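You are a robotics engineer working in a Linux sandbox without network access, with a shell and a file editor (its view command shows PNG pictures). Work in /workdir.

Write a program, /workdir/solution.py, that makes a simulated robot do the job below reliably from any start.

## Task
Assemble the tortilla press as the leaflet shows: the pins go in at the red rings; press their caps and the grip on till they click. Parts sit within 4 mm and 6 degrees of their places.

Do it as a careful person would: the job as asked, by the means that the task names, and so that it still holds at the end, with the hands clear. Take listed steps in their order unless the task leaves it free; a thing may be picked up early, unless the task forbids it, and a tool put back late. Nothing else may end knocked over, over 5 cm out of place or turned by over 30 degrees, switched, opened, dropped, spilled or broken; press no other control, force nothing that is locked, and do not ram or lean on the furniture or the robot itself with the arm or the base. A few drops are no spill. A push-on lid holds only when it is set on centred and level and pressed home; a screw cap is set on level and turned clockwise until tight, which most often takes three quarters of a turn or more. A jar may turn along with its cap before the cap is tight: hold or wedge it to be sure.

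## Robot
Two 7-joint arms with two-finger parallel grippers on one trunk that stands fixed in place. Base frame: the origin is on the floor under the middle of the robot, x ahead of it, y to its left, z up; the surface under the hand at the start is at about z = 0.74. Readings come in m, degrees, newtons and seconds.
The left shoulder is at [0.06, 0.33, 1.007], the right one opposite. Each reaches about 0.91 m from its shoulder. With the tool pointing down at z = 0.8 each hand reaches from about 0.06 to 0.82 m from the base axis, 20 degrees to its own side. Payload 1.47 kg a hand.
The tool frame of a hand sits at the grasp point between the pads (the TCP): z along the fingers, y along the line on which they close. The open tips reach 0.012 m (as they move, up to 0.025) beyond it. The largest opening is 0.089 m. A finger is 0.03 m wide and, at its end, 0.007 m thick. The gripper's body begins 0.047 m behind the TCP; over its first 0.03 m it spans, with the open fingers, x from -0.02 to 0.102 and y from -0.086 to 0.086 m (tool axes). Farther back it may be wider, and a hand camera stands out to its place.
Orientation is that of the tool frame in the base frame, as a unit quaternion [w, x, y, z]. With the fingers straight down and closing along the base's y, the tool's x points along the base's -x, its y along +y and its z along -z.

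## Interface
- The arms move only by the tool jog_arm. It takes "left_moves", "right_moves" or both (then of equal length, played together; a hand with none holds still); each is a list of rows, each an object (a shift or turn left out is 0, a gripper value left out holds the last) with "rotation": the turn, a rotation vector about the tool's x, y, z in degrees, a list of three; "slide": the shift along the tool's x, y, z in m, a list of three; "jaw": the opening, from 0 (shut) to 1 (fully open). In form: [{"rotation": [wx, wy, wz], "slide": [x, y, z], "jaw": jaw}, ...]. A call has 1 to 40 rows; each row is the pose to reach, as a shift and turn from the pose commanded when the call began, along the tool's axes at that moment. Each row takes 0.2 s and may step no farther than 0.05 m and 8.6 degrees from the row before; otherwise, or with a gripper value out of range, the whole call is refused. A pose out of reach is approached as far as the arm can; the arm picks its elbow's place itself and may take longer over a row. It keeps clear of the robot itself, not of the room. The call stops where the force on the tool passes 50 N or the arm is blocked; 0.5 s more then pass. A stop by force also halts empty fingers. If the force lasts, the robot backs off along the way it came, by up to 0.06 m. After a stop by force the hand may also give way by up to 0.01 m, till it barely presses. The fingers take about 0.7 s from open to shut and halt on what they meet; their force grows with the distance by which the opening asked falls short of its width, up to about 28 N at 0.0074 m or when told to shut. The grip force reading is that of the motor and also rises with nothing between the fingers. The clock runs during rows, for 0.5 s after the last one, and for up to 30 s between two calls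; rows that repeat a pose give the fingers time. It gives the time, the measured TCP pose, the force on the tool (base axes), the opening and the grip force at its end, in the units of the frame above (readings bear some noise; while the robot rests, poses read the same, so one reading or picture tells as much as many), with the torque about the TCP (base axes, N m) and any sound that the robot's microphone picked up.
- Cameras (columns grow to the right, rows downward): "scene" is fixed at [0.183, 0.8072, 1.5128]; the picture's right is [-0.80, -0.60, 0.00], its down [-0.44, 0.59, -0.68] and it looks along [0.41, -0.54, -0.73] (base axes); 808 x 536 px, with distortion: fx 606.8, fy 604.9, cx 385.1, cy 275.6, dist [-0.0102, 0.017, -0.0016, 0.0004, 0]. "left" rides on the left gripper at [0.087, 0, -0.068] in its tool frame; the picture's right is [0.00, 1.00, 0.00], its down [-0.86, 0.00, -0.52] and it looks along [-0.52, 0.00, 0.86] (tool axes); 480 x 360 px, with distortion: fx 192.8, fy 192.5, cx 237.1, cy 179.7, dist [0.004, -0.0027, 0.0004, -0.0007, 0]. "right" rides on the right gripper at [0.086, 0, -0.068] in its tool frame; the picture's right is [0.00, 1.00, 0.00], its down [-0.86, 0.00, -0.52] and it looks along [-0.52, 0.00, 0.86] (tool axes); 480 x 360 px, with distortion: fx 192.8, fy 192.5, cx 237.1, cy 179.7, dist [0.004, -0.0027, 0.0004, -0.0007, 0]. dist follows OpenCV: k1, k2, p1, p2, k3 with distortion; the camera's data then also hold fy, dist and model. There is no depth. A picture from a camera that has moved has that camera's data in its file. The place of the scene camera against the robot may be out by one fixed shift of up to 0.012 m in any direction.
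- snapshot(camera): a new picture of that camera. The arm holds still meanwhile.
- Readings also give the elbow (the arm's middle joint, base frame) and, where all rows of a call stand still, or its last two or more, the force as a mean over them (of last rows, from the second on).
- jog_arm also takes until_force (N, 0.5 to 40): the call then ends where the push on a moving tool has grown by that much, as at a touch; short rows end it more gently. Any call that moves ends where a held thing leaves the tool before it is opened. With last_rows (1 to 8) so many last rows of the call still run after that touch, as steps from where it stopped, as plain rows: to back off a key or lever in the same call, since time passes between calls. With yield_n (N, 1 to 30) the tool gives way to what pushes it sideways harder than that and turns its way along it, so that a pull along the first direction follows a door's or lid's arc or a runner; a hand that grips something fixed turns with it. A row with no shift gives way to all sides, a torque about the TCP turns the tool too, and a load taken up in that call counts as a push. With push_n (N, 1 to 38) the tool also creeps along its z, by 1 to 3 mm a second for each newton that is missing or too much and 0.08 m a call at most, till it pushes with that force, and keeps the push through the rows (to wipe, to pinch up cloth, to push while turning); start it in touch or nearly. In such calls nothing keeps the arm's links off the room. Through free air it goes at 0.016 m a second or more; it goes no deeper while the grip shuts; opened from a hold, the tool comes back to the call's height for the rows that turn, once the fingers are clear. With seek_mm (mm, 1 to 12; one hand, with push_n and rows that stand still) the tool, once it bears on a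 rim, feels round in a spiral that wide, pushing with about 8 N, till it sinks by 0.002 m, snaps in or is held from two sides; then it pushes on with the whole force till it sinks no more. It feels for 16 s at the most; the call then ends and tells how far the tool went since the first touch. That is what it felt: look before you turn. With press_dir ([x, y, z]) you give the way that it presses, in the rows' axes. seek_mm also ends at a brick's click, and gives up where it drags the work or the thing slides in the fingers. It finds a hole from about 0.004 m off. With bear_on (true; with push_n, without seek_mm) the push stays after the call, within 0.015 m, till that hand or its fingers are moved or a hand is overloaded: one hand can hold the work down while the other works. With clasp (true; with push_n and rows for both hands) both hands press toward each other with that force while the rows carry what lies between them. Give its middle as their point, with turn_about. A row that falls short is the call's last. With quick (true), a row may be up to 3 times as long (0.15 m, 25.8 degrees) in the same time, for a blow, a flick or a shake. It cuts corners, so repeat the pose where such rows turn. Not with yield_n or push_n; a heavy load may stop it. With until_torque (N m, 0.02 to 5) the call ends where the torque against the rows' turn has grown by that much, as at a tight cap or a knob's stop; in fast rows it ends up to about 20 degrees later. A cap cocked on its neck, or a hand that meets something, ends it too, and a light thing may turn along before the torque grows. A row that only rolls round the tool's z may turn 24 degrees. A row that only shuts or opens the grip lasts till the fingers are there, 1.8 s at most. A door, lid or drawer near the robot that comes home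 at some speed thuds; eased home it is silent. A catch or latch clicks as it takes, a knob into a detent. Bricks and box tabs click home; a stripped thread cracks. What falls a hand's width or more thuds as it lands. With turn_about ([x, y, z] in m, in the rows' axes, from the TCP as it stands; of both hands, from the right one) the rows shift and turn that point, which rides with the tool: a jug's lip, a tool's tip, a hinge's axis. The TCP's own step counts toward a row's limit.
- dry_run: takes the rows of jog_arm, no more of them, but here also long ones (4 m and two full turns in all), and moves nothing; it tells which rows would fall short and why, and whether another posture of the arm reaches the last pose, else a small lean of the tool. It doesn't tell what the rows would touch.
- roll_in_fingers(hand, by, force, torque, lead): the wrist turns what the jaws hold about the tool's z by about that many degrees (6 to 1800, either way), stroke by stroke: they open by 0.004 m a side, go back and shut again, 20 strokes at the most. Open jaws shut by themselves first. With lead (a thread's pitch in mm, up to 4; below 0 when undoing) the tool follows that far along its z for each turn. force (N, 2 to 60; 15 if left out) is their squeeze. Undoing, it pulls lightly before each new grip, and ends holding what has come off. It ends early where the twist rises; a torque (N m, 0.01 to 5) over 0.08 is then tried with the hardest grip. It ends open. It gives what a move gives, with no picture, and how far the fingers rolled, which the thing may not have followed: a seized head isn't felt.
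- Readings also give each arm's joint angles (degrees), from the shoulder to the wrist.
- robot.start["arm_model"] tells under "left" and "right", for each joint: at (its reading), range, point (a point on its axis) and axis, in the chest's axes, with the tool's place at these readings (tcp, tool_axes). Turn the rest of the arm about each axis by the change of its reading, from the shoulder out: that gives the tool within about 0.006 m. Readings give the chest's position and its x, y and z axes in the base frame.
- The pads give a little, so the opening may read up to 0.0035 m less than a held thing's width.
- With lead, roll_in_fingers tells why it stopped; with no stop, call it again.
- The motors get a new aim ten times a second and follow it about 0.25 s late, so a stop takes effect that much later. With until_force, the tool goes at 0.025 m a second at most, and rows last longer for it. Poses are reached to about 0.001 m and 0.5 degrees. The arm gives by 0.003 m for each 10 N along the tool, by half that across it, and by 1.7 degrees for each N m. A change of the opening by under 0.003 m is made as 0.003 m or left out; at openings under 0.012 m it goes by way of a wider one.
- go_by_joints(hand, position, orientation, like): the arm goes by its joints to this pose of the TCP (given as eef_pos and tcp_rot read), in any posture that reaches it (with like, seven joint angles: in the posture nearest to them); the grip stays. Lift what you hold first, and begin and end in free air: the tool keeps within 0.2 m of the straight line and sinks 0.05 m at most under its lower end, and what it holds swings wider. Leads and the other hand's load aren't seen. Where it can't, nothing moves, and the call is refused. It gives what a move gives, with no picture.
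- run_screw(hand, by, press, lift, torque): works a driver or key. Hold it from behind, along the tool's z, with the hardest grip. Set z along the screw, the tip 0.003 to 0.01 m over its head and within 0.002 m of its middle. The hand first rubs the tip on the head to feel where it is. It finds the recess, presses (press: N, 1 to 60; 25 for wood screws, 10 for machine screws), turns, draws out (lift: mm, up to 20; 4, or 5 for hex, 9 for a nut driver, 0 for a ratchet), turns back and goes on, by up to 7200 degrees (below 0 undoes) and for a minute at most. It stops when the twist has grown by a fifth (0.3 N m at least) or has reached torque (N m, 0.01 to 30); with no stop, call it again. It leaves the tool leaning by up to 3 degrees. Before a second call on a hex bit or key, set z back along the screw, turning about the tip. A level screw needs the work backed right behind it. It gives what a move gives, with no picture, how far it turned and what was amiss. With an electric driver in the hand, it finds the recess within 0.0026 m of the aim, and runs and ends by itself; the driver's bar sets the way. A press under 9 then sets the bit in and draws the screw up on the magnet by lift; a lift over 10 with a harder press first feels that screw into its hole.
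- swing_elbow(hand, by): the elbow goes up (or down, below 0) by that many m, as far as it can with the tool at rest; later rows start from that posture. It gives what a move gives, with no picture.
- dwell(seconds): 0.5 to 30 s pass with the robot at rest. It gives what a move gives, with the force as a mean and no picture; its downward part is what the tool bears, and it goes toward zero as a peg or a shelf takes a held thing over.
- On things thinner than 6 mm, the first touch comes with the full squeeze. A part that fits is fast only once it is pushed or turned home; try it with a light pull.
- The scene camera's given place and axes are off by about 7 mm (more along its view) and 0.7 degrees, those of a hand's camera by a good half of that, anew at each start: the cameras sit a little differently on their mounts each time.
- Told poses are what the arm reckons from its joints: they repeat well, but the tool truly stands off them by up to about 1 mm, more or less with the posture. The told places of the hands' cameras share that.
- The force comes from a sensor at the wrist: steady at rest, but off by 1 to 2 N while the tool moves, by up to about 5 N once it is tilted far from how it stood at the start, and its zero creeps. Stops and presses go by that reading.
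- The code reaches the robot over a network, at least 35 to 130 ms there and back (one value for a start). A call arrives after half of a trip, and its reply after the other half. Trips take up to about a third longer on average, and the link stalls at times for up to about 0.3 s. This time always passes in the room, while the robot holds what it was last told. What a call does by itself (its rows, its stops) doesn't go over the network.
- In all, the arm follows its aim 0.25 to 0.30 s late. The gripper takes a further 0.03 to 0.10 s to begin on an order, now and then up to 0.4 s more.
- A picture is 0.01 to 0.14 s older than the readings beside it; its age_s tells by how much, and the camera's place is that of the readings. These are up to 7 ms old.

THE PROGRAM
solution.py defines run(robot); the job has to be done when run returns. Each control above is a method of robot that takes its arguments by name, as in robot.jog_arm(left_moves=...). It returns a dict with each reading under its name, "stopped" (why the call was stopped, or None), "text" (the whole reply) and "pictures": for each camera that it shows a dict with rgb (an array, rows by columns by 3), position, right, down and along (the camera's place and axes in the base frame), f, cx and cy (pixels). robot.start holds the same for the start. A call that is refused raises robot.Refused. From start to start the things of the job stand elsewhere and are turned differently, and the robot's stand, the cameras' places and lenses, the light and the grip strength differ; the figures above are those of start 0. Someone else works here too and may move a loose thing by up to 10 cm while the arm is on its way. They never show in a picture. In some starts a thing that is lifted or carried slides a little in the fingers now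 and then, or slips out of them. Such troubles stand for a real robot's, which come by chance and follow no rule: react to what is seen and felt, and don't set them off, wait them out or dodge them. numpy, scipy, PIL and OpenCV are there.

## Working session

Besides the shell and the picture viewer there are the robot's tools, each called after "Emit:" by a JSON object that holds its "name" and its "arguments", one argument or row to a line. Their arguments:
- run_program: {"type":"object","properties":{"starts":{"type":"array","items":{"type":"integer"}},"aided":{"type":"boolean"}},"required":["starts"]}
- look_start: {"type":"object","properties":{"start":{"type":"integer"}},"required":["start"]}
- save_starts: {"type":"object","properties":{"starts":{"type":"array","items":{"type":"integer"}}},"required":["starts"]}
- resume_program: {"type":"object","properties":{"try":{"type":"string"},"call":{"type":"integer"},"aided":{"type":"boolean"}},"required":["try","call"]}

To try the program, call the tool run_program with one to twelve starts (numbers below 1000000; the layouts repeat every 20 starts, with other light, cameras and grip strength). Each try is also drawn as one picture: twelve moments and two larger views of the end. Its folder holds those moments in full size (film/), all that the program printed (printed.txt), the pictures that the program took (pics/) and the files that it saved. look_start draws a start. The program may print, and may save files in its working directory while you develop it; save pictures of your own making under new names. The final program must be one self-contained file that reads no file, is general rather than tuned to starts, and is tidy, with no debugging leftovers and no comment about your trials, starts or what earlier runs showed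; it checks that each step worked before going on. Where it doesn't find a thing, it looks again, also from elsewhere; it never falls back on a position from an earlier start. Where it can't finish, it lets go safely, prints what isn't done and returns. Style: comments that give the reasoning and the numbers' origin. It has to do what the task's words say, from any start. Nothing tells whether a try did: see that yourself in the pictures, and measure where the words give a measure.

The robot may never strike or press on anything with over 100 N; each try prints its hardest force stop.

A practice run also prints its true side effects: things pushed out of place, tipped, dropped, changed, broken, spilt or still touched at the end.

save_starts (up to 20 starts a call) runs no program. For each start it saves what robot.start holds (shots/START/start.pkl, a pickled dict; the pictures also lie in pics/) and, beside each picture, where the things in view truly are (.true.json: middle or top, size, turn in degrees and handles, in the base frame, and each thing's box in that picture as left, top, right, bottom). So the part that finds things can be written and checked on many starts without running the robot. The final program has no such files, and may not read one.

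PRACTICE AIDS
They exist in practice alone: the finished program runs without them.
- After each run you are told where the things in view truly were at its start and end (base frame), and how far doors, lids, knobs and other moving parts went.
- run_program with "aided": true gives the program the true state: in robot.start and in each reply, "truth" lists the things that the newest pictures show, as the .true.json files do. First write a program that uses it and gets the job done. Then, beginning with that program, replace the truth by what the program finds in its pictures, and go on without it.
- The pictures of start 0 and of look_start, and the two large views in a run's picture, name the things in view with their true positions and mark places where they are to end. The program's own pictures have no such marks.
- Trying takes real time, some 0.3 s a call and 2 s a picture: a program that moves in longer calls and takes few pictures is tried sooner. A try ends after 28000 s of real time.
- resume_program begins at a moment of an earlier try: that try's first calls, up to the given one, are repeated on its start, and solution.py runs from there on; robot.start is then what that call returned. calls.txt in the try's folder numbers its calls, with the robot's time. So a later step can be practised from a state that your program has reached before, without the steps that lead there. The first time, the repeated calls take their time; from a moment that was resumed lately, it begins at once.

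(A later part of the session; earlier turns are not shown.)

```bash
cd /workdir && cat src/b_parts.py src/d_world.py
```

```text
# ------------------------------------------------------------------------------------------ models
# All dimensions were measured on pictures of the parts and of the gripper, taken from many sides.

OPEN = 0.089  # largest opening
PAD_HALF_WIDTH, PAD_LENGTH, PAD_THICKNESS = 14.8, 38, 7.4
# The told place of either hand camera in its tool frame (picture right, down, along).
TOLD_MOUNT = twist(np.array([0.0866, 0, -0.0679, -0.4259, -0.4262, 1.5286]))


def tip_reach(opening):
    """How far the fingertips stand beyond the TCP: they swing on 55 mm links, 12 mm when open."""
    return (12 + np.sqrt(55 ** 2 - (opening / MM / 2 - 9) ** 2) - 42.04) * MM


@lru_cache(maxsize=None)
def _hand_shape(millimetres, with_camera):
    tip, y, x = tip_reach(millimetres * MM) / MM, millimetres / 2, PAD_HALF_WIDTH
    root = tip - PAD_LENGTH
    solids = [box((-20, 20), (-50, 50), (-47, -80))]
    for k in (1, -1):
        solids += [box((-x, x), (k * y, k * (y + PAD_THICKNESS)), (tip, root)),
                   box((-10, 10), (k * y, k * (y + 11.5)), (tip - 12, root)),
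                   np.vstack([box((-17, 17), (k * y, k * (y + 17)), (root, -60)),
                              box((-17, 17), (k * (y + 42),), (root - 18, -60))])]
    if with_camera:
        solids += [np.vstack([box((-20, 20), (-50, 50), (-80,)), box((-42, 42), (-52, 52), (-110, -170))]),
                   rod([(-300, 104), (-170, 104)], 8, axis=2),
                   np.vstack([box((65, 115), (-25, 25), (-52, -105)), box((30,), (-12, 12), (-130, -150))])]
    return Shape(solids, spacing=6 * MM)


def hand_shape(opening, with_camera=True):
    """Fingers, links and body in the tool frame; with the camera also the wrist."""
    return _hand_shape(int(round(np.clip(opening, 0, OPEN) / MM)), with_camera)


class Pinch:
    """Two opposite faces that the pads can take: the frame's y is the line of closing."""

    def __init__(self, pose, width, half_x, half_z, slides):
        self.pose, self.width, self.slides = pose, width * MM, slides
        self.face = box(np.arange(1 - half_x, half_x, 2), (0,), np.linspace(-0.9, 0.9, 7) * half_z)
        self.most_covered = min(1, PAD_HALF_WIDTH / half_x)


class Kind:
    """What is known about one sort of part.

    outlines: for the search, (poses in which it can lie on a level, height, rectangles of its top view)
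    turns:    angles by which an outline is ambiguous
    bore:     where along x its mouth is, and how wide
    """

    def __init__(self, shape, colour, outlines, turns, pinches=(), bore=None):
        self.shape, self.colour, self.outlines = shape, colour, outlines
        self.turns, self.pinches, self.bore = turns, pinches, bore
        self.steel = (shape.solid_of == 1) & (colour == "grey")  # the edge points of a pin's shaft
        # Points well inside the solids: wherever they are seen, the part's colour must show.
        middles = np.array([solid.mean(0) for solid in shape.solids])
        keep = (shape.solid_of >= 0) & (shape.rank < 150 / len(shape.rank))
        self.inside = 0.6 * shape.points[keep] + 0.4 * middles[shape.solid_of[keep]]


# The press frame has its origin on the bench under the middle of the plate, x toward the red
# rings and y toward the short posts. Both bores are given as (y, z).
LID_BORE, LEVER_BORE = (116.5, 54.8), (-117.2, 91.2)
POST_INNER, POST_OUTER, POST_NEAR, POST_FAR = 19.6, 41.4, 97, 137
PLATE_TOP, LID_SEAT, RING = 28.9, 29.9, 33  # rounded edges make the plate look lower than it is
RIB_TOP, LID_HOLE = 46.0, (116.3, 24.3)  # in the lid's frame: origin under the middle of its plate
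LEVER_HALF, LEVER_HIGH, LEVER_HOLE = 97, 27.5, (-79.4, 14.2)  # origin under the middle of the bar
PEG_END = 126
HEAD_HALF, PIN_END = 8.3, 107  # pins, caps and the grip point along x, the way that they go on
CAP_HALF, CAP_DEPTH = 9.3, 13
GRIP_HALF = 34.9


def post_outline(side, bore):
    """One post as a solid and its circles; both bores lie 20 mm under the tops of their posts."""
    (y, z), end = bore, np.sign(bore[0])
    solid = box((side * POST_INNER, side * POST_OUTER), (end * POST_NEAR, end * POST_FAR), (4, z + 19.5))
    circles = [(np.array([side * POST_OUTER, y, z]), (side, 0, 0), 11),
               (np.array([side * POST_INNER, y, z]), (-side, 0, 0), 11)]
    return solid, circles + [(np.array([POST_OUTER, y, z]), (1, 0, 0), RING)] * (side > 0)


def landmark_kinds(bore):
    """What a hand sees past its load at either end of a bore: the red ring, and the far post."""
    ring = rod([(POST_OUTER - 0.2, RING), (POST_OUTER, RING)], 32, at=(0, *bore))
    post, holes = post_outline(-1, bore)
    return (Kind(Shape([ring], post_outline(1, bore)[1][:1]), "red", [], (0,)),
            Kind(Shape([post], holes), "brown", [], (0,)))


def base_kind():
    solids, circles, pinches = [box((-94.6, 94.6), (-94.6, 94.6), (4, PLATE_TOP))], [], []
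    for bore in (LID_BORE, LEVER_BORE):
        end = np.sign(bore[0])
        solids.append(box((-POST_INNER, POST_INNER), (end * POST_NEAR, end * POST_FAR), (4, 27.2)))
        for side in (1, -1):
            solid, its_circles = post_outline(side, bore)
            solids.append(solid)
            circles += its_circles
            # To slide the base, the pads take the top 30 mm of a post across its 40 mm side.
            pinches.append(Pinch(frame(*solid.mean(0)[:2], solid[:, 2].max() - 15 * MM), 40, 11, 15, (0,)))
    outline = ([np.eye(4)], PLATE_TOP, [(-95, 95, -95, 95), (-41, 41, -137, 137)])
    return Kind(Shape(solids, circles), "brown", [outline], (0, 90, 180, 270), pinches)


def lid_kind():
    half = 17.7
    shape = Shape([box((-94.5, 94.5), (-94.5, 94.5), (0, 16.6)),
                   box((-half, half), (-84.5, 98), (16.6, RIB_TOP)),
                   box((-half, half), (99.3, 135), (5, RIB_TOP))],
                  [(np.array([k * half, *LID_HOLE]), (k, 0, 0), 11) for k in (1, -1)])
    # The tongue puts the centre of mass 9 mm off the middle of the plate.
    pinch = Pinch(frame(0, 9 * MM, 32 * MM, yaw=90), 2 * half, 15, 14, (0,))
    outline = ([np.eye(4)], 17, [(-95, 95, -95, 95), (-18, 18, 95, 135)])
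    return Kind(shape, "tan", [outline], (0, 90, 180, 270), [pinch])


def lever_kind():
    half, middle = 17.8, LEVER_HOLE[1]
    shape = Shape([box((-half, half), (-LEVER_HALF, LEVER_HALF), (0, LEVER_HIGH)),
                   rod([(LEVER_HALF, 11.6), (PEG_END - 4, 11.6), (PEG_END, 8)], 16, 1, (0, 0, middle))],
                  [(np.array([k * half, *LEVER_HOLE]), (k, 0, 0), 11) for k in (1, -1)])
    pinches = [Pinch(frame(0, 3 * MM, 14 * MM, yaw=90), 2 * half, 94, 13, range(-30, 61, 15))]
    outline = ([np.eye(4)], 20, [(-18, 18, -97, 97), (-6, 6, 97, 126)])
    return Kind(shape, "tan", [outline], (0, 180), pinches)


def flats(width, half_length, slides, rolls=(0,)):
    """Pinches on opposite flats of an octagon that lies along x; a flat is 0.414 widths wide."""
    return [Pinch(frame(roll=roll), width, half_length, 0.207 * width, slides) for roll in rolls]


def pin_kind():
    shape = Shape([rod([(-HEAD_HALF, 21), (HEAD_HALF, 21)], 8),
                   rod([(HEAD_HALF, 9.9), (PIN_END - 5, 9.9), (PIN_END, 5.6)], 16)], spacing=3 * MM)
    # It lies level in its rest; on the bench it dips by (21 - 9.9) / 2 over its shaft's length.
    rectangles = [(-8, 8, -10, 10), (8, 106, -5, 5)]
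    outlines = [([frame(z=11 * MM, pitch=3.4)], 9, rectangles), ([frame(z=20.3 * MM)], 20, rectangles)]
    return Kind(shape, "grey", outlines, (0,), flats(21, HEAD_HALF, range(-15, 16, 3)))


def cap_kind():
    shape = Shape([rod([(-CAP_HALF - 1.5, 18), (-CAP_HALF, 21), (CAP_HALF, 21)], 8)], spacing=2.5 * MM)
    rests = [frame(z=10.5 * MM), frame(z=CAP_HALF * MM, pitch=90), frame(z=(CAP_HALF + 1.5) * MM, pitch=-90)]
    pinches = flats(21, CAP_HALF, range(-15, 16, 3), (0, 45, 90, 135))
    pinches.append(Pinch(frame(x=-0.7 * MM, yaw=90), 2 * CAP_HALF + 1.5, 8, 8, (-5, 0, 5)))
    outline = (rests[:1], 11, [(-11, 11, -11, 11)])
    return Kind(shape, "dark", [outline], range(0, 180, 30), pinches, (CAP_HALF, 10.3))


def grip_kind():
    shape = Shape([rod([(-GRIP_HALF, 17), (6 - GRIP_HALF, 24.6), (GRIP_HALF, 24.6)], 8)], spacing=3 * MM)
    outline = ([frame(z=12.5 * MM)], 13, [(-35, 35, -13, 13)])
    return Kind(shape, "red", [outline], (0,), flats(24.9, GRIP_HALF, range(-15, 16, 5)), (GRIP_HALF, 14))


def rest_kind():
    shape = Shape([box((k * 22, k * 30), (-41.8, 41.8), (0, 20.8)) for k in (1, -1)])
    return Kind(shape, "tan", [], (0,))


class Part:
    """One thing on the bench."""

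    def __init__(self, name, kind):
        self.name, self.kind, self.shape = name, kind, kind.shape
        self.pose = self.last_place = None
        self.front_known = False  # from afar, the two ends of a cap, the grip or the lever look alike
        # While it is held: by which hand, the tool's pose in the part's frame, the width, and whence.
        self.hand = self.grasp = self.width = self.origin = None

# ------------------------------------------------------------------------------------------- world

# In a good view a true pose reaches an agreement of 0.5 to 0.9, and a false one seldom passes 0.35.
# A grazing view past the fingers gives less, and can only bear out a pose that is already known.
SURE, CONVINCING, FAIR = 0.55, 0.4, 0.25


class World:
    """Where everything is, as far as the pictures have shown it."""

    def __init__(self):
        pin, cap = pin_kind(), cap_kind()
        self.base, self.lid = Part("base", base_kind()), Part("lid", lid_kind())
        self.lever, self.grip = Part("lever", lever_kind()), Part("grip", grip_kind())
        self.pins, self.caps = [Part("pin", pin) for _ in "12"], [Part("cap", cap) for _ in "12"]
        self.parts = [self.base, self.lid, self.lever, self.grip, *self.pins, *self.caps]
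        self.rest = Part("pin rest", rest_kind())
        self.peg = Part("peg", Kind(Shape(self.lever.shape.solids[1:], spacing=2 * MM), "tan", [], (0,)))
        self.mounted = []  # what rides on the base
        self.room = [(Shape([box((200, 1200), (-800, 1000), (-50, 0))], spacing=1), frame(z=BENCH))]
        self.inland = self.bare = None  # distances from the bench's edge, and from all that is not wood

    def things(self, *without):
        """The (shape, pose) of the parts and the pin rest, as far as they are known."""
        return [(part.shape, part.pose) for part in self.parts + [self.rest]
                if part.pose is not None and part not in without]

    def obstacles(self, *without):
        return self.things(*without) + self.room

    def map_room(self, views):
        """Find the bench top and the leaflet that stands on it."""
        def hull_of(mask, share=1.0):
            """The hull of the largest patch, and of those with at least that share of its area."""
            mask = cv2.morphologyEx(mask.astype(np.uint8), cv2.MORPH_OPEN, np.ones((5, 5), np.uint8))
            patches = cv2.findContours(mask, cv2.RETR_EXTERNAL, cv2.CHAIN_APPROX_SIMPLE)[0]
            large = [p for p in patches if cv2.contourArea(p) >= share * max(map(cv2.contourArea, patches))]
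            return cv2.convexHull(np.vstack(large)) if large else None

        def depth_in(mask):
            return cv2.distanceTransform(np.pad(mask, 1), cv2.DIST_L2, 5)[1:-1, 1:-1] * CELL

        wood = plan_view(views, "wood", BENCH)[0] > 0.5
        bench = hull_of(wood, 0.15)  # the base may cut the bare wood in two
        if bench is None:
            raise Setback("the bench is not to be seen")
        top = cv2.fillConvexPoly(np.zeros(PLAN.shape[:2], np.uint8), bench, 1)
        # A pipe runs up the back wall and stands 0.08 m into the bench: keep in front of that.
        wall = PLAN[bench[:, 0, 1].max(), 0, 0] - 0.085
        self.room[1:] = [(Shape([box((0, 300), (-800, 1000), (0, 800))], spacing=1), frame(wall, 0, BENCH))]
        sheet = hull_of((plan_view(views, "white", BENCH)[0] > 0.5) & (PLAN[..., 0] > wall - 0.3))
        if sheet is not None:
            # The leaflet's foot is the longest side of the white patch that faces the robot.
            ends = cv2.approxPolyDP(sheet, 2, True)[:, 0, ::-1] * CELL + PLAN[0, 0]
            sides = [(a, b) for a, b in zip(ends, np.roll(ends, 1, axis=0))
                     if abs(b[0] - a[0]) < 0.6 * abs(b[1] - a[1]) and a[0] + b[0] < 2 * ends[:, 0].mean()]
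            if sides:
                a, b = sorted(max(sides, key=lambda side: norm(side[1] - side[0])), key=lambda end: end[1])
                half = norm(b - a) / MM / 2
                span = (min(-half, half - 420) if half < 180 else -half) - 10, max(half, 420 - half) + 10
                # It is an A3 sheet, 265 mm high, that leans back by at least 100 mm.
                wedge = np.vstack([box((0, 250), span, (0,)), box((100, 130), span, (270,))])
                pose = frame(*(a + b) / 2, BENCH, heading(b - a) - 90)
                self.room.append((Shape([wedge], spacing=0.02), pose))
        points = np.dstack([PLAN, np.full(PLAN.shape[:2], BENCH + 0.002)])
        for shape, pose in self.room[1:]:
            top[shape.distance(carry(inv(pose), points)) < 0] = 0
        self.inland = depth_in(top)
        self.bare = depth_in(top & cv2.medianBlur(wood.astype(np.uint8), 9))  # the median drops plank joints

    def relief(self, part):
        """The height of what a part could lie on, over the plan."""
        heights = np.full(PLAN.shape[:2], BENCH, np.float32)
        solids = [carry(other.pose, solid) for other in (self.base, self.lid, self.lever)
                  if other.pose is not None and other is not part and not other.hand
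                  for solid in other.shape.solids]
        for solid in sorted(solids, key=lambda corners: corners[:, 2].max()):
            outline = cv2.convexHull(cell_of(solid)[:, ::-1].round().astype(np.int32))
            cv2.fillConvexPoly(heights, outline, float(solid[:, 2].max()))
        return heights

    def riders(self, part, pose):
        """The parts that would go along with `part` to a new pose, and where they would be."""
        if part is not self.base:
            return {}
        return {rider: pose @ inv(part.pose) @ rider.pose for rider in self.mounted if not rider.hand}

    def put(self, part, pose):
        for moved, its_pose in {part: pose, **self.riders(part, pose)}.items():
            moved.pose, moved.last_place = its_pose, its_pose[:2, 3]

    def best_fit(self, part, guesses, views, errors=on_level, count=3):
        """Fit from each guess, in the `count` views that show it best; the best (agreement, pose)."""
        results = [(0.0, None)]
        for guess in guesses:
            riders = self.riders(part, guess)
            others = self.things(part, *riders) + [(rider.shape, pose) for rider, pose in riders.items()]
            inside = carry(guess, part.kind.inside)
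            worth = [view.shows(inside, others).mean() ** 2 / norm(view.eye - guess[:3, 3]) for view in views]
            chosen = [views[k] for k in np.argsort(worth)[::-1][:count] if worth[k] > 0]
            if chosen:
                pose = fit_pose(part, guess, errors(guess), chosen, others)
                results.append((agreement(part, pose, chosen, others), pose))
        return max(results, key=lambda result: result[0])

    def refit(self, part, guess, views, firm, loose):
        """Fit with small errors, unless the views plainly say that the part has shifted by large ones."""
        near = self.best_fit(part, [guess], views, lambda _: firm)
        far = self.best_fit(part, [guess], views, lambda _: loose) if near[0] < SURE else near
        return far if far[0] > max(near[0] + 0.08, FAIR) else near

    def search(self, part, views, count=3, least=CONVINCING):
        """Find a loose part anywhere on the bench, with at least that agreement. Returns whether it was found."""
        kind, family = part.kind, {"grey": "dark"}
        outlines, colour = kind.outlines, kind.colour
        if part is self.base and self.lid in self.mounted:  # the lid hides the base's plate
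            outlines, colour = [([np.eye(4)], PLATE_TOP + 17, self.lid.kind.outlines[0][2])], "tan"
        others = [other for other in self.parts if other is not part and other.pose is not None
                  and not (part is self.base and other in self.mounted)]
        alike = [(other.shape, other.pose) for other in others
                 if family.get(other.kind.colour, other.kind.colour) == family.get(colour, colour)]
        relief = self.relief(part) if part is not self.base else np.full(PLAN.shape[:2], BENCH)
        candidates = []
        for rests, height, rectangles in outlines:
            layer = plan_view(views, colour, relief + height * MM, alike)[0]
            for score, cell, yaw in outline_matches(layer, rectangles, self.inland > 0.005, 8):
                candidates.append((score, [frame(*PLAN[cell], relief[cell], yaw + turn) @ rest
                                           for turn in kind.turns for rest in rests]))
        best, found, leading = least, None, 0
        for score, guesses in sorted(candidates, key=lambda candidate: -candidate[0]):
            if score < leading * (0.85 if best > SURE else 0.6):
                break
            fit, pose = self.best_fit(part, guesses, views, count=count)
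            middle = carry(pose, part.kind.inside.mean(0)) if fit > best else None
            if fit > best and all(other.shape.distance(carry(inv(other.pose), middle)) > 0 for other in others):
                best, found, leading = fit, pose, score
        if found is not None:
            self.put(part, found)
            part.front_known = kind.bore is None and part is not self.lever
        return found is not None

    def recognise(self, part, views):
        """Measure a loose part where it is thought to be, or else search the views for it."""
        fit, pose = self.best_fit(part, [] if part.pose is None else [part.pose], views)
        if fit < SURE and self.search(part, views, least=max(CONVINCING, fit + 0.1)):
            return True
        if fit > CONVINCING:
            self.put(part, pose)
        return fit > CONVINCING

    def front_signs(self, part, guess, view):
        """Fit a part; returns the agreement, the pose, and the signs for (+) or against that way round.

        The lever is told by its peg. A cap or the grip has a chamfer at its rear, and a shade at its
        front: 0.9 or more in a cap's bore, about 0.4 in the grip's, and under 0.25 on a closed end.
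        """
        (fit, pose), (turned_fit, turned) = (self.best_fit(part, [guess @ frame(yaw=turn)], [view]) for turn in (0, 180))
        others = self.things(part)
        if max(fit, turned_fit) < CONVINCING or pose is None or turned is None:
            return 0.0, guess, 0.0
        if part is self.lever:
            signs = agreement(self.peg, pose, [view], others) - agreement(self.peg, turned, [view], others)
        else:
            shade = bore_shade(part, pose, view, others)
            signs = fit - turned_fit + (0 if shade is None else shade / 2 - 0.15)
        return max(fit, turned_fit), pose, signs

    def take_stock(self, views):
        """Measure or find all loose parts, and the pin rest."""
        for part in self.parts:
            if part not in self.mounted and not part.hand:
                self.recognise(part, views)
        # The rest lies under the middle of a pin's shaft, 27 mm to one side.
        guesses = [frame(*carry(pin.pose, np.array([55, side, 0]) * MM)[:2], BENCH, heading(pin.pose[:, 0]))
                   for pin in self.pins if pin.pose is not None and pin not in self.mounted and not pin.hand
                   for side in (27, -27)]
        fit, pose = self.best_fit(self.rest, guesses, views)
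        if fit > FAIR or self.rest.pose is None:
            self.rest.pose = pose
```

```bash
cd /workdir && cat src/c_vision.py
```

```text
# ------------------------------------------------------------------------------------------ vision

class Camera:
    """What has been learnt about one hand camera: its offset from the told place, and its colours."""

    def __init__(self):
        self.offset = np.eye(4)
        self.wood = np.zeros(3)


class View:
    """One picture, with the hands that were in the way when it was taken."""

    def __init__(self, picture, camera, opening, other_hand=None):
        self.camera = camera
        self.image = cv2.GaussianBlur(picture["rgb"].astype(np.float32), (0, 0), 0.6)
        axes = np.c_[picture["right"], picture["down"], picture["along"]]
        self.told = pose_of(picture["position"], Rotation.from_matrix(axes))
        self.tool = self.told @ inv(TOLD_MOUNT)
        self.focal = np.array([picture["f"], picture.get("fy", picture["f"])])
        self.centre = np.array([picture["cx"], picture["cy"]])
        self.distortion = picture.get("dist", (0,) * 5)
        self.hands = [(hand_shape(opening, False), self.tool)] + ([other_hand] if other_hand else [])
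        self.height, self.width = self.image.shape[:2]

    @property
    def pose(self):
        return self.told @ self.camera.offset

    @property
    def eye(self):
        return self.pose[:3, 3]

    def moved(self, tool, other_hands):
        """The same camera at another tool pose with the jaws open, to tell what it would show."""
        view = copy.copy(self)
        view.told, view.hands = tool @ TOLD_MOUNT, [(hand_shape(OPEN, False), tool)] + other_hands
        return view

    def pixels(self, points):
        local = carry(inv(self.pose), points)
        x, y = (np.clip(local[..., i] / np.maximum(local[..., 2], 1e-3), -2, 2) for i in (0, 1))
        k1, k2, p1, p2, k3 = self.distortion
        r2 = x * x + y * y
        radial = 1 + r2 * (k1 + r2 * (k2 + r2 * k3))
        return np.stack([x * radial + 2 * p1 * x * y + p2 * (r2 + 2 * x * x),
                         y * radial + p1 * (r2 + 2 * y * y) + 2 * p2 * x * y], -1) * self.focal + self.centre

    def shows(self, points, obstacles):
        """Which points are in the picture and not hidden; the gripper's body fills the last rows."""
        pixels = self.pixels(points)
        seen = ((pixels > 4) & (pixels < (self.width - 5, 0.89 * self.height))).all(-1)
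        for (shape, pose), grown in [(h, 1.2 * MM) for h in self.hands] + [(o, 0) for o in obstacles]:
            if seen.any():
                back = inv(pose)
                seen[seen] = ~shape.hides(carry(back, self.eye), carry(back, points[seen]), grown)
        return seen

    @cached_property
    def tints(self):
        """Log red/green, log green/blue and log green: a colour cast only adds a constant to them."""
        logs = np.log(self.image + 8)
        return np.dstack([logs[..., 0] - logs[..., 1], logs[..., 1] - logs[..., 2], logs[..., 1]])

    def likeness(self, colour, pixels):
        """How much the picture has the named colour at these pixels (0 to 1), against the bench's wood.

        The limits lie halfway between the values that the materials show under different lights.
        """
        red, yellow, bright = np.moveaxis(sample(self.tints, pixels) - self.camera.wood, -1, 0)
        grey = ramp(red + yellow, -0.1, -0.25)
        if colour == "wood":
            return ramp(np.abs(red), 0.12, 0.07) * ramp(np.abs(yellow), 0.14, 0.08) * ramp(bright, -0.9, -0.6)
        if colour == "tan":
            return ramp(yellow + 0.2 * np.maximum(bright, 0), 0.04, 0.1) * ramp(red - yellow, 0.1, 0.03)
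        if colour == "brown":
            return ramp(red - yellow / 2, 0.08, 0.17) * ramp(red - 2 * yellow, 0.8, 0.6)
        if colour == "red":
            return ramp(red - 2 * yellow, 0.5, 0.8)
        if colour == "dark":
            return np.maximum(grey * ramp(bright, 0.2, -0.05), ramp(bright, -0.7, -1) * ramp(red, 0.1, 0))
        if colour == "white":
            return grey * ramp(bright, 0.0, 0.15)
        if colour == "steel":
            return grey * ramp(bright, -1.3, -0.9)
        return grey


def sample(image, pixels, interpolation=cv2.INTER_LINEAR):
    pixels = pixels.astype(np.float32)
    return cv2.remap(image, pixels[..., 0], pixels[..., 1], interpolation, borderMode=cv2.BORDER_REPLICATE)


def scan_lines(view, points, tangents, reach):
    """Lines across model edges, `reach` pixels each way in half pixels.

    Also returns the edges' directions, and how far each moves along its line per metre of its point.
    """
    pixels = view.pixels(points)
    along = unit(view.pixels(points + tangents * 1e-4) - pixels)
    across = np.c_[-along[:, 1], along[:, 0]]
    rates = ((view.pixels(points + 1e-5 * np.eye(3)[:, None]) - pixels) * across).sum(2).T / 1e-5
    return pixels[:, None] + np.arange(-reach, reach + 0.01, 0.5)[:, None] * across[:, None], along, rates


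def edge_profiles(view, points, tangents, reach, by_hue=None):
    """The rates of some edges, and along each scan the contrast (0 if no edge) and the exact offset.

    Edges marked `by_hue` ignore brightness: the highlight on a steel shaft outshines its outline.
    """
    line, along, rates = scan_lines(view, points, tangents, reach + 1)
    profile = sum(sample(view.image, line + k * along[:, None], cv2.INTER_CUBIC) for k in (-1.3, 0, 1.3)) / 3
    if by_hue is not None:
        hue = 700 * profile[by_hue] / (profile[by_hue].sum(2, keepdims=True) + 30)
        profile[by_hue] = hue - hue.mean(2, keepdims=True)
    slope = norm(profile[:, 2:] - profile[:, :-2], axis=2)
    before, middle, after = slope[:, :-2], slope[:, 1:-1], slope[:, 2:]
    peak = (middle >= before) & (middle > after)
    between_steps = 0.25 * (before - after) / np.minimum(before - 2 * middle + after, -1e-6)
    return rates, peak * middle, np.arange(-reach, reach + 0.01, 0.5) + peak * between_steps


def nearest_edges(contrast, exact, reach):
    """Pick one edge from each scan: any clear one will do, so contrast counts little above 25."""
    merit = np.minimum(contrast, 25 + 0.1 * contrast) * np.exp(-(exact / reach) ** 2)
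    best = np.arange(len(merit)), merit.argmax(1)
    return exact[best], contrast[best]


def visible_edges(view, shape, pose, obstacles, creases=True):
    """Indices of the outline and crease points that the view shows, about 3 pixels apart or more."""
    rays = carry(inv(pose), view.eye) - shape.points
    toward = unit(rays)
    a, b = (toward * shape.normal_a).sum(1), (toward * shape.normal_b).sum(1)
    edge = ((a > 0) != (b > 0)) | (creases & shape.sharp & (np.minimum(a, b) > 0.15))
    length = shape.lengths * norm(np.cross(toward, shape.tangents), axis=1) * view.focal[0] / norm(rays, axis=1)
    index = np.flatnonzero(edge & (shape.rank < length / 3))
    lifted = shape.points[index] + 1.5 * MM * toward[index]  # so that an edge does not hide itself
    return index[view.shows(carry(pose, lifted), [(shape, pose)] + obstacles)]


def scan_part(view, part, pose, index, reach):
    """The scans across a part's edges, with their rates by the part's pose and the camera's offset."""
    local = part.shape.points[index]
    points = carry(pose, local)
    tangents = part.shape.tangents[index] @ pose[:3, :3].T
    rates, *scans = edge_profiles(view, points, tangents, reach, part.kind.steel[index])
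    in_part, in_camera = rates @ pose[:3, :3], rates @ view.pose[:3, :3]
    by_pose = np.c_[in_part, np.cross(local, in_part)]
    by_camera = -np.c_[in_camera, np.cross(carry(inv(view.pose), points), in_camera)]
    return scans, by_pose, by_camera


def colour_steps(view, part, pose, index, reach):
    """Along each scan, how much more of the part's colour lies just inside than just outside."""
    shape, turn = part.shape, pose[:3, :3].T
    line, _, rates = scan_lines(view, carry(pose, shape.points[index]), shape.tangents[index] @ turn, reach + 2)
    colour = np.where(part.kind.steel[index, None], *(view.likeness(c, line) for c in ("steel", part.kind.colour)))
    colour = cv2.blur(colour.astype(np.float32), (5, 1))
    outward = np.sign((rates * ((shape.normal_a + shape.normal_b)[index] @ turn)).sum(1))
    return (colour[:, :-8] - colour[:, 8:]) * outward[:, None]


def in_place(offsets, contrast, reach):
    """1 for a clear edge just where the model has it, less for faint ones and for outliers."""
    return ramp(contrast, 3, 13) / (1 + (offsets / (0.3 * reach)) ** 2) ** 2


def edge_equations(view, part, pose, index, reach):
    """Residuals, weights and rates for a least-squares step."""
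    scans, by_pose, by_camera = scan_part(view, part, pose, index, reach)
    offsets, contrast = nearest_edges(*scans, reach)
    # Edges are good to 0.4 pixel, but the errors along one part are worth only some 60 independent ones.
    weights = in_place(offsets, contrast, reach) / 0.4 ** 2 * min(1, 60 / len(index))
    return offsets, weights, by_pose, by_camera


def spread(pose, about, millimetres, degrees):
    """A pose's likely errors along and round the axes of `about`, as six columns in its own axes."""
    relative = inv(pose) @ about
    turn, place = relative[:3, :3], relative[:3, 3]
    adjoint = np.block([[turn, np.cross(place, turn.T).T], [np.zeros((3, 3)), turn]])
    return adjoint * np.r_[np.multiply(millimetres, MM), np.radians(degrees)]


def on_level(pose):
    """The spread for a part that lies on something level: free to slide and turn, not to tip."""
    return spread(pose, frame(*pose[:3, 3]), (9, 9, 0.3), (0.1, 0.1, 7))


def vote_pose(part, pose, errors, view, obstacles):
    """Try a grid over the three largest of the `errors`, and take the pose with most edges in place."""
    for scale in (1, 0.25):
        index = visible_edges(view, part.shape, pose, obstacles)
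        if len(index) < 8:
            break
        index = index[::len(index) // 150 + 1]
        effect = scan_part(view, part, pose, index, 1)[1] @ errors * scale
        loosest = np.argsort(np.abs(effect).mean(0))[3:]
        grid = box(*[np.linspace(-1000, 1000, 13)] * 3)
        moves = grid @ effect[:, loosest].T
        reach = int(min(np.abs(moves).max(), 50)) + 2
        contrast = scan_part(view, part, pose, index, reach)[0][0]
        width = max(1.5, np.abs(effect[:, loosest]).mean() / 4)  # in half pixels; bridges the grid's steps
        votes = cv2.GaussianBlur(ramp(contrast, 5, 20).astype(np.float32), (0, 1), width) * 2.5 * width
        votes = np.minimum(votes, 1) ** 2
        rim = np.isin(index, visible_edges(view, part.shape, pose, obstacles, creases=False))
        votes += rim[:, None] * colour_steps(view, part, pose, index, reach)
        slots = np.clip((2 * (moves + reach)).round().astype(int), 0, votes.shape[1] - 1)
        # By their leverage, the few points on a bar's ends get as much say as the many on its sides.
        effect = effect[:, loosest]
        say = (effect @ inv(effect.T @ effect + 0.25 * np.eye(3)) * effect).sum(1) / 3
        score = votes[np.arange(len(index)), slots] @ say - 0.01 * (grid ** 2).sum(1)
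        pose = pose @ twist(errors[:, loosest] @ grid[score.argmax()] * scale)
    return pose


def fit_pose(part, start, errors, views, obstacles):
    """Move the model from `start` until its edges lie on those in the views: vote, then Gauss-Newton."""
    prior = inv(errors @ errors.T)
    pose = vote_pose(part, start, errors, views[0], obstacles)
    for round_, reach in enumerate((3, 3, 2, 1.5, 1.5)):
        if round_ % 3 == 0:
            shown = [visible_edges(view, part.shape, pose, obstacles) for view in views]
        matrix, vector = prior.copy(), -prior @ untwist(inv(start) @ pose)
        for view, index in zip(views, shown):
            if len(index):
                offsets, weights, rates, _ = edge_equations(view, part, pose, index, reach)
                matrix += rates.T @ (rates * weights[:, None])
                vector += rates.T @ (weights * offsets)
        pose = pose @ twist(np.linalg.solve(matrix, vector))
    return pose


def agreement(part, pose, views, obstacles):
    """How well the views bear out a pose (0 to 1): edges in place, times colour in place.

    The long edges of a bar still fit when it has slid along itself, so the edges that fix x and
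    those that fix y are counted apart, and the worse of the two has half the say.
    """
    hits, shares, colours = [], [], []
    for view in views:
        index = visible_edges(view, part.shape, pose, obstacles, creases=False)  # in shade, creases vanish
        if len(index):
            scans, rates, _ = scan_part(view, part, pose, index, 3)
            hits.append(in_place(*nearest_edges(*scans, 3), 3))
            shares.append(unit(rates[:, :3])[:, :2] ** 2)
        inside = carry(pose, part.kind.inside)
        inside = inside[view.shows(inside, obstacles)]
        if len(inside):
            pixels = view.pixels(inside)[None]
            # In some lights the tan parts can hardly be told from the bench.
            woody = 0.45 * view.likeness("wood", pixels) * (part.kind.colour == "tan")
            colours.append(np.maximum(view.likeness(part.kind.colour, pixels), woody)[0])
    if not colours or sum(map(len, hits)) < 8:
        return 0.0
    hits, shares = np.concatenate(hits), np.vstack(shares)
    worse = ((hits @ shares + hits.mean()) / (shares.sum(0) + 1)).min()
    return float(np.sqrt(hits.mean() * worse) * ramp(np.concatenate(colours).mean(), 0.15, 0.6))


def bore_shade(part, pose, view, obstacles):
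    """How much darker than its rim the middle of the front face is (log ratio), or None if it is hidden."""
    half, diameter = part.kind.bore
    middle, rim = (carry(pose, rod([(half, size)], 12)) for size in (0.45 * diameter, diameter + 4))
    if unit(carry(inv(pose), view.eye))[0] < 0.35 or view.shows(np.vstack([middle, rim]), obstacles).mean() < 0.8:
        return None
    grey = view.image.mean(2)
    inner, outer = (np.median(sample(grey, view.pixels(points)[None])) for points in (middle, rim))
    return float(np.log((outer + 4) / (inner + 4)))


def calibrate_on_fingers(views):
    """Shift a camera until the outline of its own open fingers is where the pictures have it.

    The told place is several millimetres out. The fingers are black, so the brightest value of each
    pixel over all views gives them the best contrast.
    """
    view, camera = views[0], views[0].camera
    image, view.image = view.image, np.max([v.image for v in views], axis=0)
    x, y, tip = PAD_HALF_WIDTH, OPEN / MM / 2 - 0.1, 10.7  # the rounded tip looks 1.3 mm short
    back = y + PAD_THICKNESS
    lines = (((-x, y, tip - 3), (-x, y, tip - 33), 14, (0, -1, 0)),
             ((3 - x, y, tip), (x - 5, y, tip), 8, (0, -1, 0)),
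             ((x, y + 2.5, tip), (x, back - 1.5, tip), 4, (0, 0, 1)),
             ((x, back, tip - 2), (x, back, tip - 11), 6, (0, 1, 0)))
    rows = np.array([np.array([point * MM, unit(np.subtract(end, start)), outward]) * (1, k, 1)
                     for k in (1, -1) for start, end, count, outward in lines
                     for point in np.linspace(start, end, count)])
    points = carry(view.tool, rows[:, 0])
    tangents, outward = (rows[:, i] @ view.tool[:3, :3].T for i in (1, 2))
    pixels = view.pixels(points)
    across = unit(view.pixels(points + tangents * 1e-4) - pixels)[:, ::-1] * (-1, 1)
    across *= np.sign(((view.pixels(points + outward * 1e-4) - pixels) * across).sum(1))[:, None]
    # First a plain search over 16 mm each way, for dark inside the outline and bright outside.
    shifts = box(*[np.linspace(-16, 16, 27)] * 3)
    moved = view.pixels(points - shifts[:, None] @ view.pose[:3, :3].T)
    shade = cv2.GaussianBlur(np.log(view.image.mean(2) + 20), (0, 0), 1.2)
    step = np.clip(sample(shade, moved + 1.5 * across) - sample(shade, moved - 1.5 * across), -0.5, 0.5)
    camera.offset = camera.offset @ frame(*shifts[step.mean(1).argmax()])
    for reach in (3, 2, 1.5, 1.5):
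        rates, *scans = edge_profiles(view, points, tangents, reach)
        offsets, contrast = nearest_edges(*scans, reach)
        weights = (contrast > 12) / (1 + (offsets / (0.3 * reach)) ** 2)
        shift = np.linalg.lstsq(-rates @ view.pose[:3, :3] * weights[:, None], offsets * weights, rcond=None)
        camera.offset = camera.offset @ frame(*shift[0])
    view.image = image


def calibrate_on_parts(parts, views):
    """Fit the cameras' offsets and the parts' poses to all the views at once.

    The fingers have fixed where each camera sees its TCP, to under a millimetre; what is left is
    mainly a turn about that point, which the task puts at some tenths of a degree.
    """
    cameras = list({id(view.camera): view.camera for view in views}.values())
    starts = [part.pose for part in parts] + [camera.offset for camera in cameras]
    spreads = [on_level(part.pose) for part in parts]
    spreads += [spread(TOLD_MOUNT, np.eye(4), (0.3,) * 3, (0.5,) * 3) for _ in cameras]
    priors = [inv(errors @ errors.T) for errors in spreads]
    poses = list(starts)
    for reach in (7, 6, 5, 4, 3, 3, 2, 2, 1.5):
        matrix, vector = np.zeros((6 * len(poses),) * 2), np.zeros(6 * len(poses))
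        for k, (start, pose, prior) in enumerate(zip(starts, poses, priors)):
            matrix[6 * k:6 * k + 6, 6 * k:6 * k + 6] = prior
            vector[6 * k:6 * k + 6] = -prior @ untwist(inv(start) @ pose)
        for view, (k, part) in itertools.product(views, enumerate(parts)):
            index = visible_edges(view, part.shape, part.pose, [(p.shape, p.pose) for p in parts if p != part])
            if len(index):
                offsets, weights, *rates = edge_equations(view, part, part.pose, index, reach)
                c = len(parts) + cameras.index(view.camera)
                slots, rates = np.r_[6 * k:6 * k + 6, 6 * c:6 * c + 6], np.hstack(rates)
                matrix[np.ix_(slots, slots)] += rates.T @ (rates * weights[:, None])
                vector[slots] += rates.T @ (weights * offsets)
        poses = [pose @ twist(step) for pose, step in zip(poses, np.linalg.solve(matrix, vector).reshape(-1, 6))]
        for part, pose in zip(parts, poses):
            part.pose = pose
        for camera, pose in zip(cameras, poses[len(parts):]):
            camera.offset = pose


# A plan of all that the arms can reach, for the search: rows run along x, columns along y.
CELL = 2.5 * MM
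PLAN = np.dstack(np.meshgrid(np.arange(0.25, 1.05, CELL), np.arange(-0.55, 0.8, CELL), indexing="ij"))


def cell_of(points):
    return (points[..., :2] - PLAN[0, 0]) / CELL


def read_plan(layer, points):
    cells = np.clip(cell_of(points).round().astype(int), 0, np.subtract(PLAN.shape[:2], 1))
    return layer[cells[..., 0], cells[..., 1]]


def plan_view(views, colour, heights, covers=()):
    """The views' likeness to a colour (or with None their tints), laid on a surface of given heights.

    Hands and the (shape, pose) `covers` are left out. Near, steep views count most. Returns the
    mean and where there is one.
    """
    points = np.dstack([PLAN, np.broadcast_to(heights, PLAN.shape[:2])])
    total = weight = 0
    for view in views:
        valid = np.zeros((view.height, view.width), np.uint8)
        valid[2:int(0.89 * view.height), 2:-2] = 1
        for shape, pose in view.hands + list(covers):
            for solid in shape.solids:
                corners = carry(pose, solid)
                if carry(inv(view.pose), corners)[:, 2].min() > 0.01:
                    cv2.fillConvexPoly(valid, cv2.convexHull(view.pixels(corners).astype(np.int32)), 0)
        valid = cv2.erode(valid, np.ones((5, 5), np.uint8))
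        pixels = view.pixels(points)
        share = sample(valid, pixels, cv2.INTER_NEAREST) / norm(points - view.eye, axis=2) ** 3
        layer = view.likeness(colour, pixels) if colour else sample(view.tints, pixels)
        total = total + share[..., None] * np.atleast_3d(layer)
        weight = weight + share
    return np.squeeze(total / np.maximum(weight, 1e-9)[..., None]).astype(np.float32), weight > 0


def learn_wood(views):
    """Take the bench's colour in one camera: the median of the warm tints that cover most of it."""
    tints, seen = plan_view(views, None, BENCH)
    tints = tints[seen & (PLAN[..., 0] > 0.4) & (PLAN[..., 0] < 0.8)]
    warm = (tints[:, 0] > 0.08) & (tints[:, 0] < 0.35) & (tints[:, 1] > 0.15) & (tints[:, 1] < 0.5)
    views[0].camera.wood = np.median(tints[warm & (tints[:, 2] > 4)], axis=0).astype(np.float32)


def outline_matches(layer, rectangles, allowed, count):
    """The best (score, cell, yaw) for an outline: the colour inside it, less that in a band round it."""
    corners = [box((x0, x1), (y0, y1), (0,)) for x0, x1, y0, y1 in rectangles]
    radius = norm(np.vstack(corners), axis=1).max()
    half = int(radius / CELL) + 6
    best, best_yaw = np.full(layer.shape, -1, np.float32), np.zeros(layer.shape)
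    for yaw in np.arange(0, 360, 4 if radius > 0.05 else 10):
        inner = np.zeros((2 * half + 1,) * 2, np.uint8)
        for rectangle in corners:
            cells = carry(frame(yaw=yaw), rectangle)[:, 1::-1] / CELL + half
            cv2.fillConvexPoly(inner, cv2.convexHull((16 * cells).astype(np.int32)), 1, shift=4)
        band = cv2.dilate(inner, np.ones((9, 9), np.uint8)) - inner
        score = cv2.filter2D(layer, -1, (inner / inner.sum() - band / band.sum()).astype(np.float32))
        best_yaw[score > best] = yaw
        best = np.maximum(best, score)
    best[~allowed] = -1
    matches = []
    for _ in range(count):
        cell = np.unravel_index(best.argmax(), best.shape)
        if best[cell] > 0.15:
            matches.append((best[cell], cell, best_yaw[cell]))
        best[norm(PLAN - PLAN[cell], axis=2) < max(0.02, radius / 4)] = -1
    return matches
```

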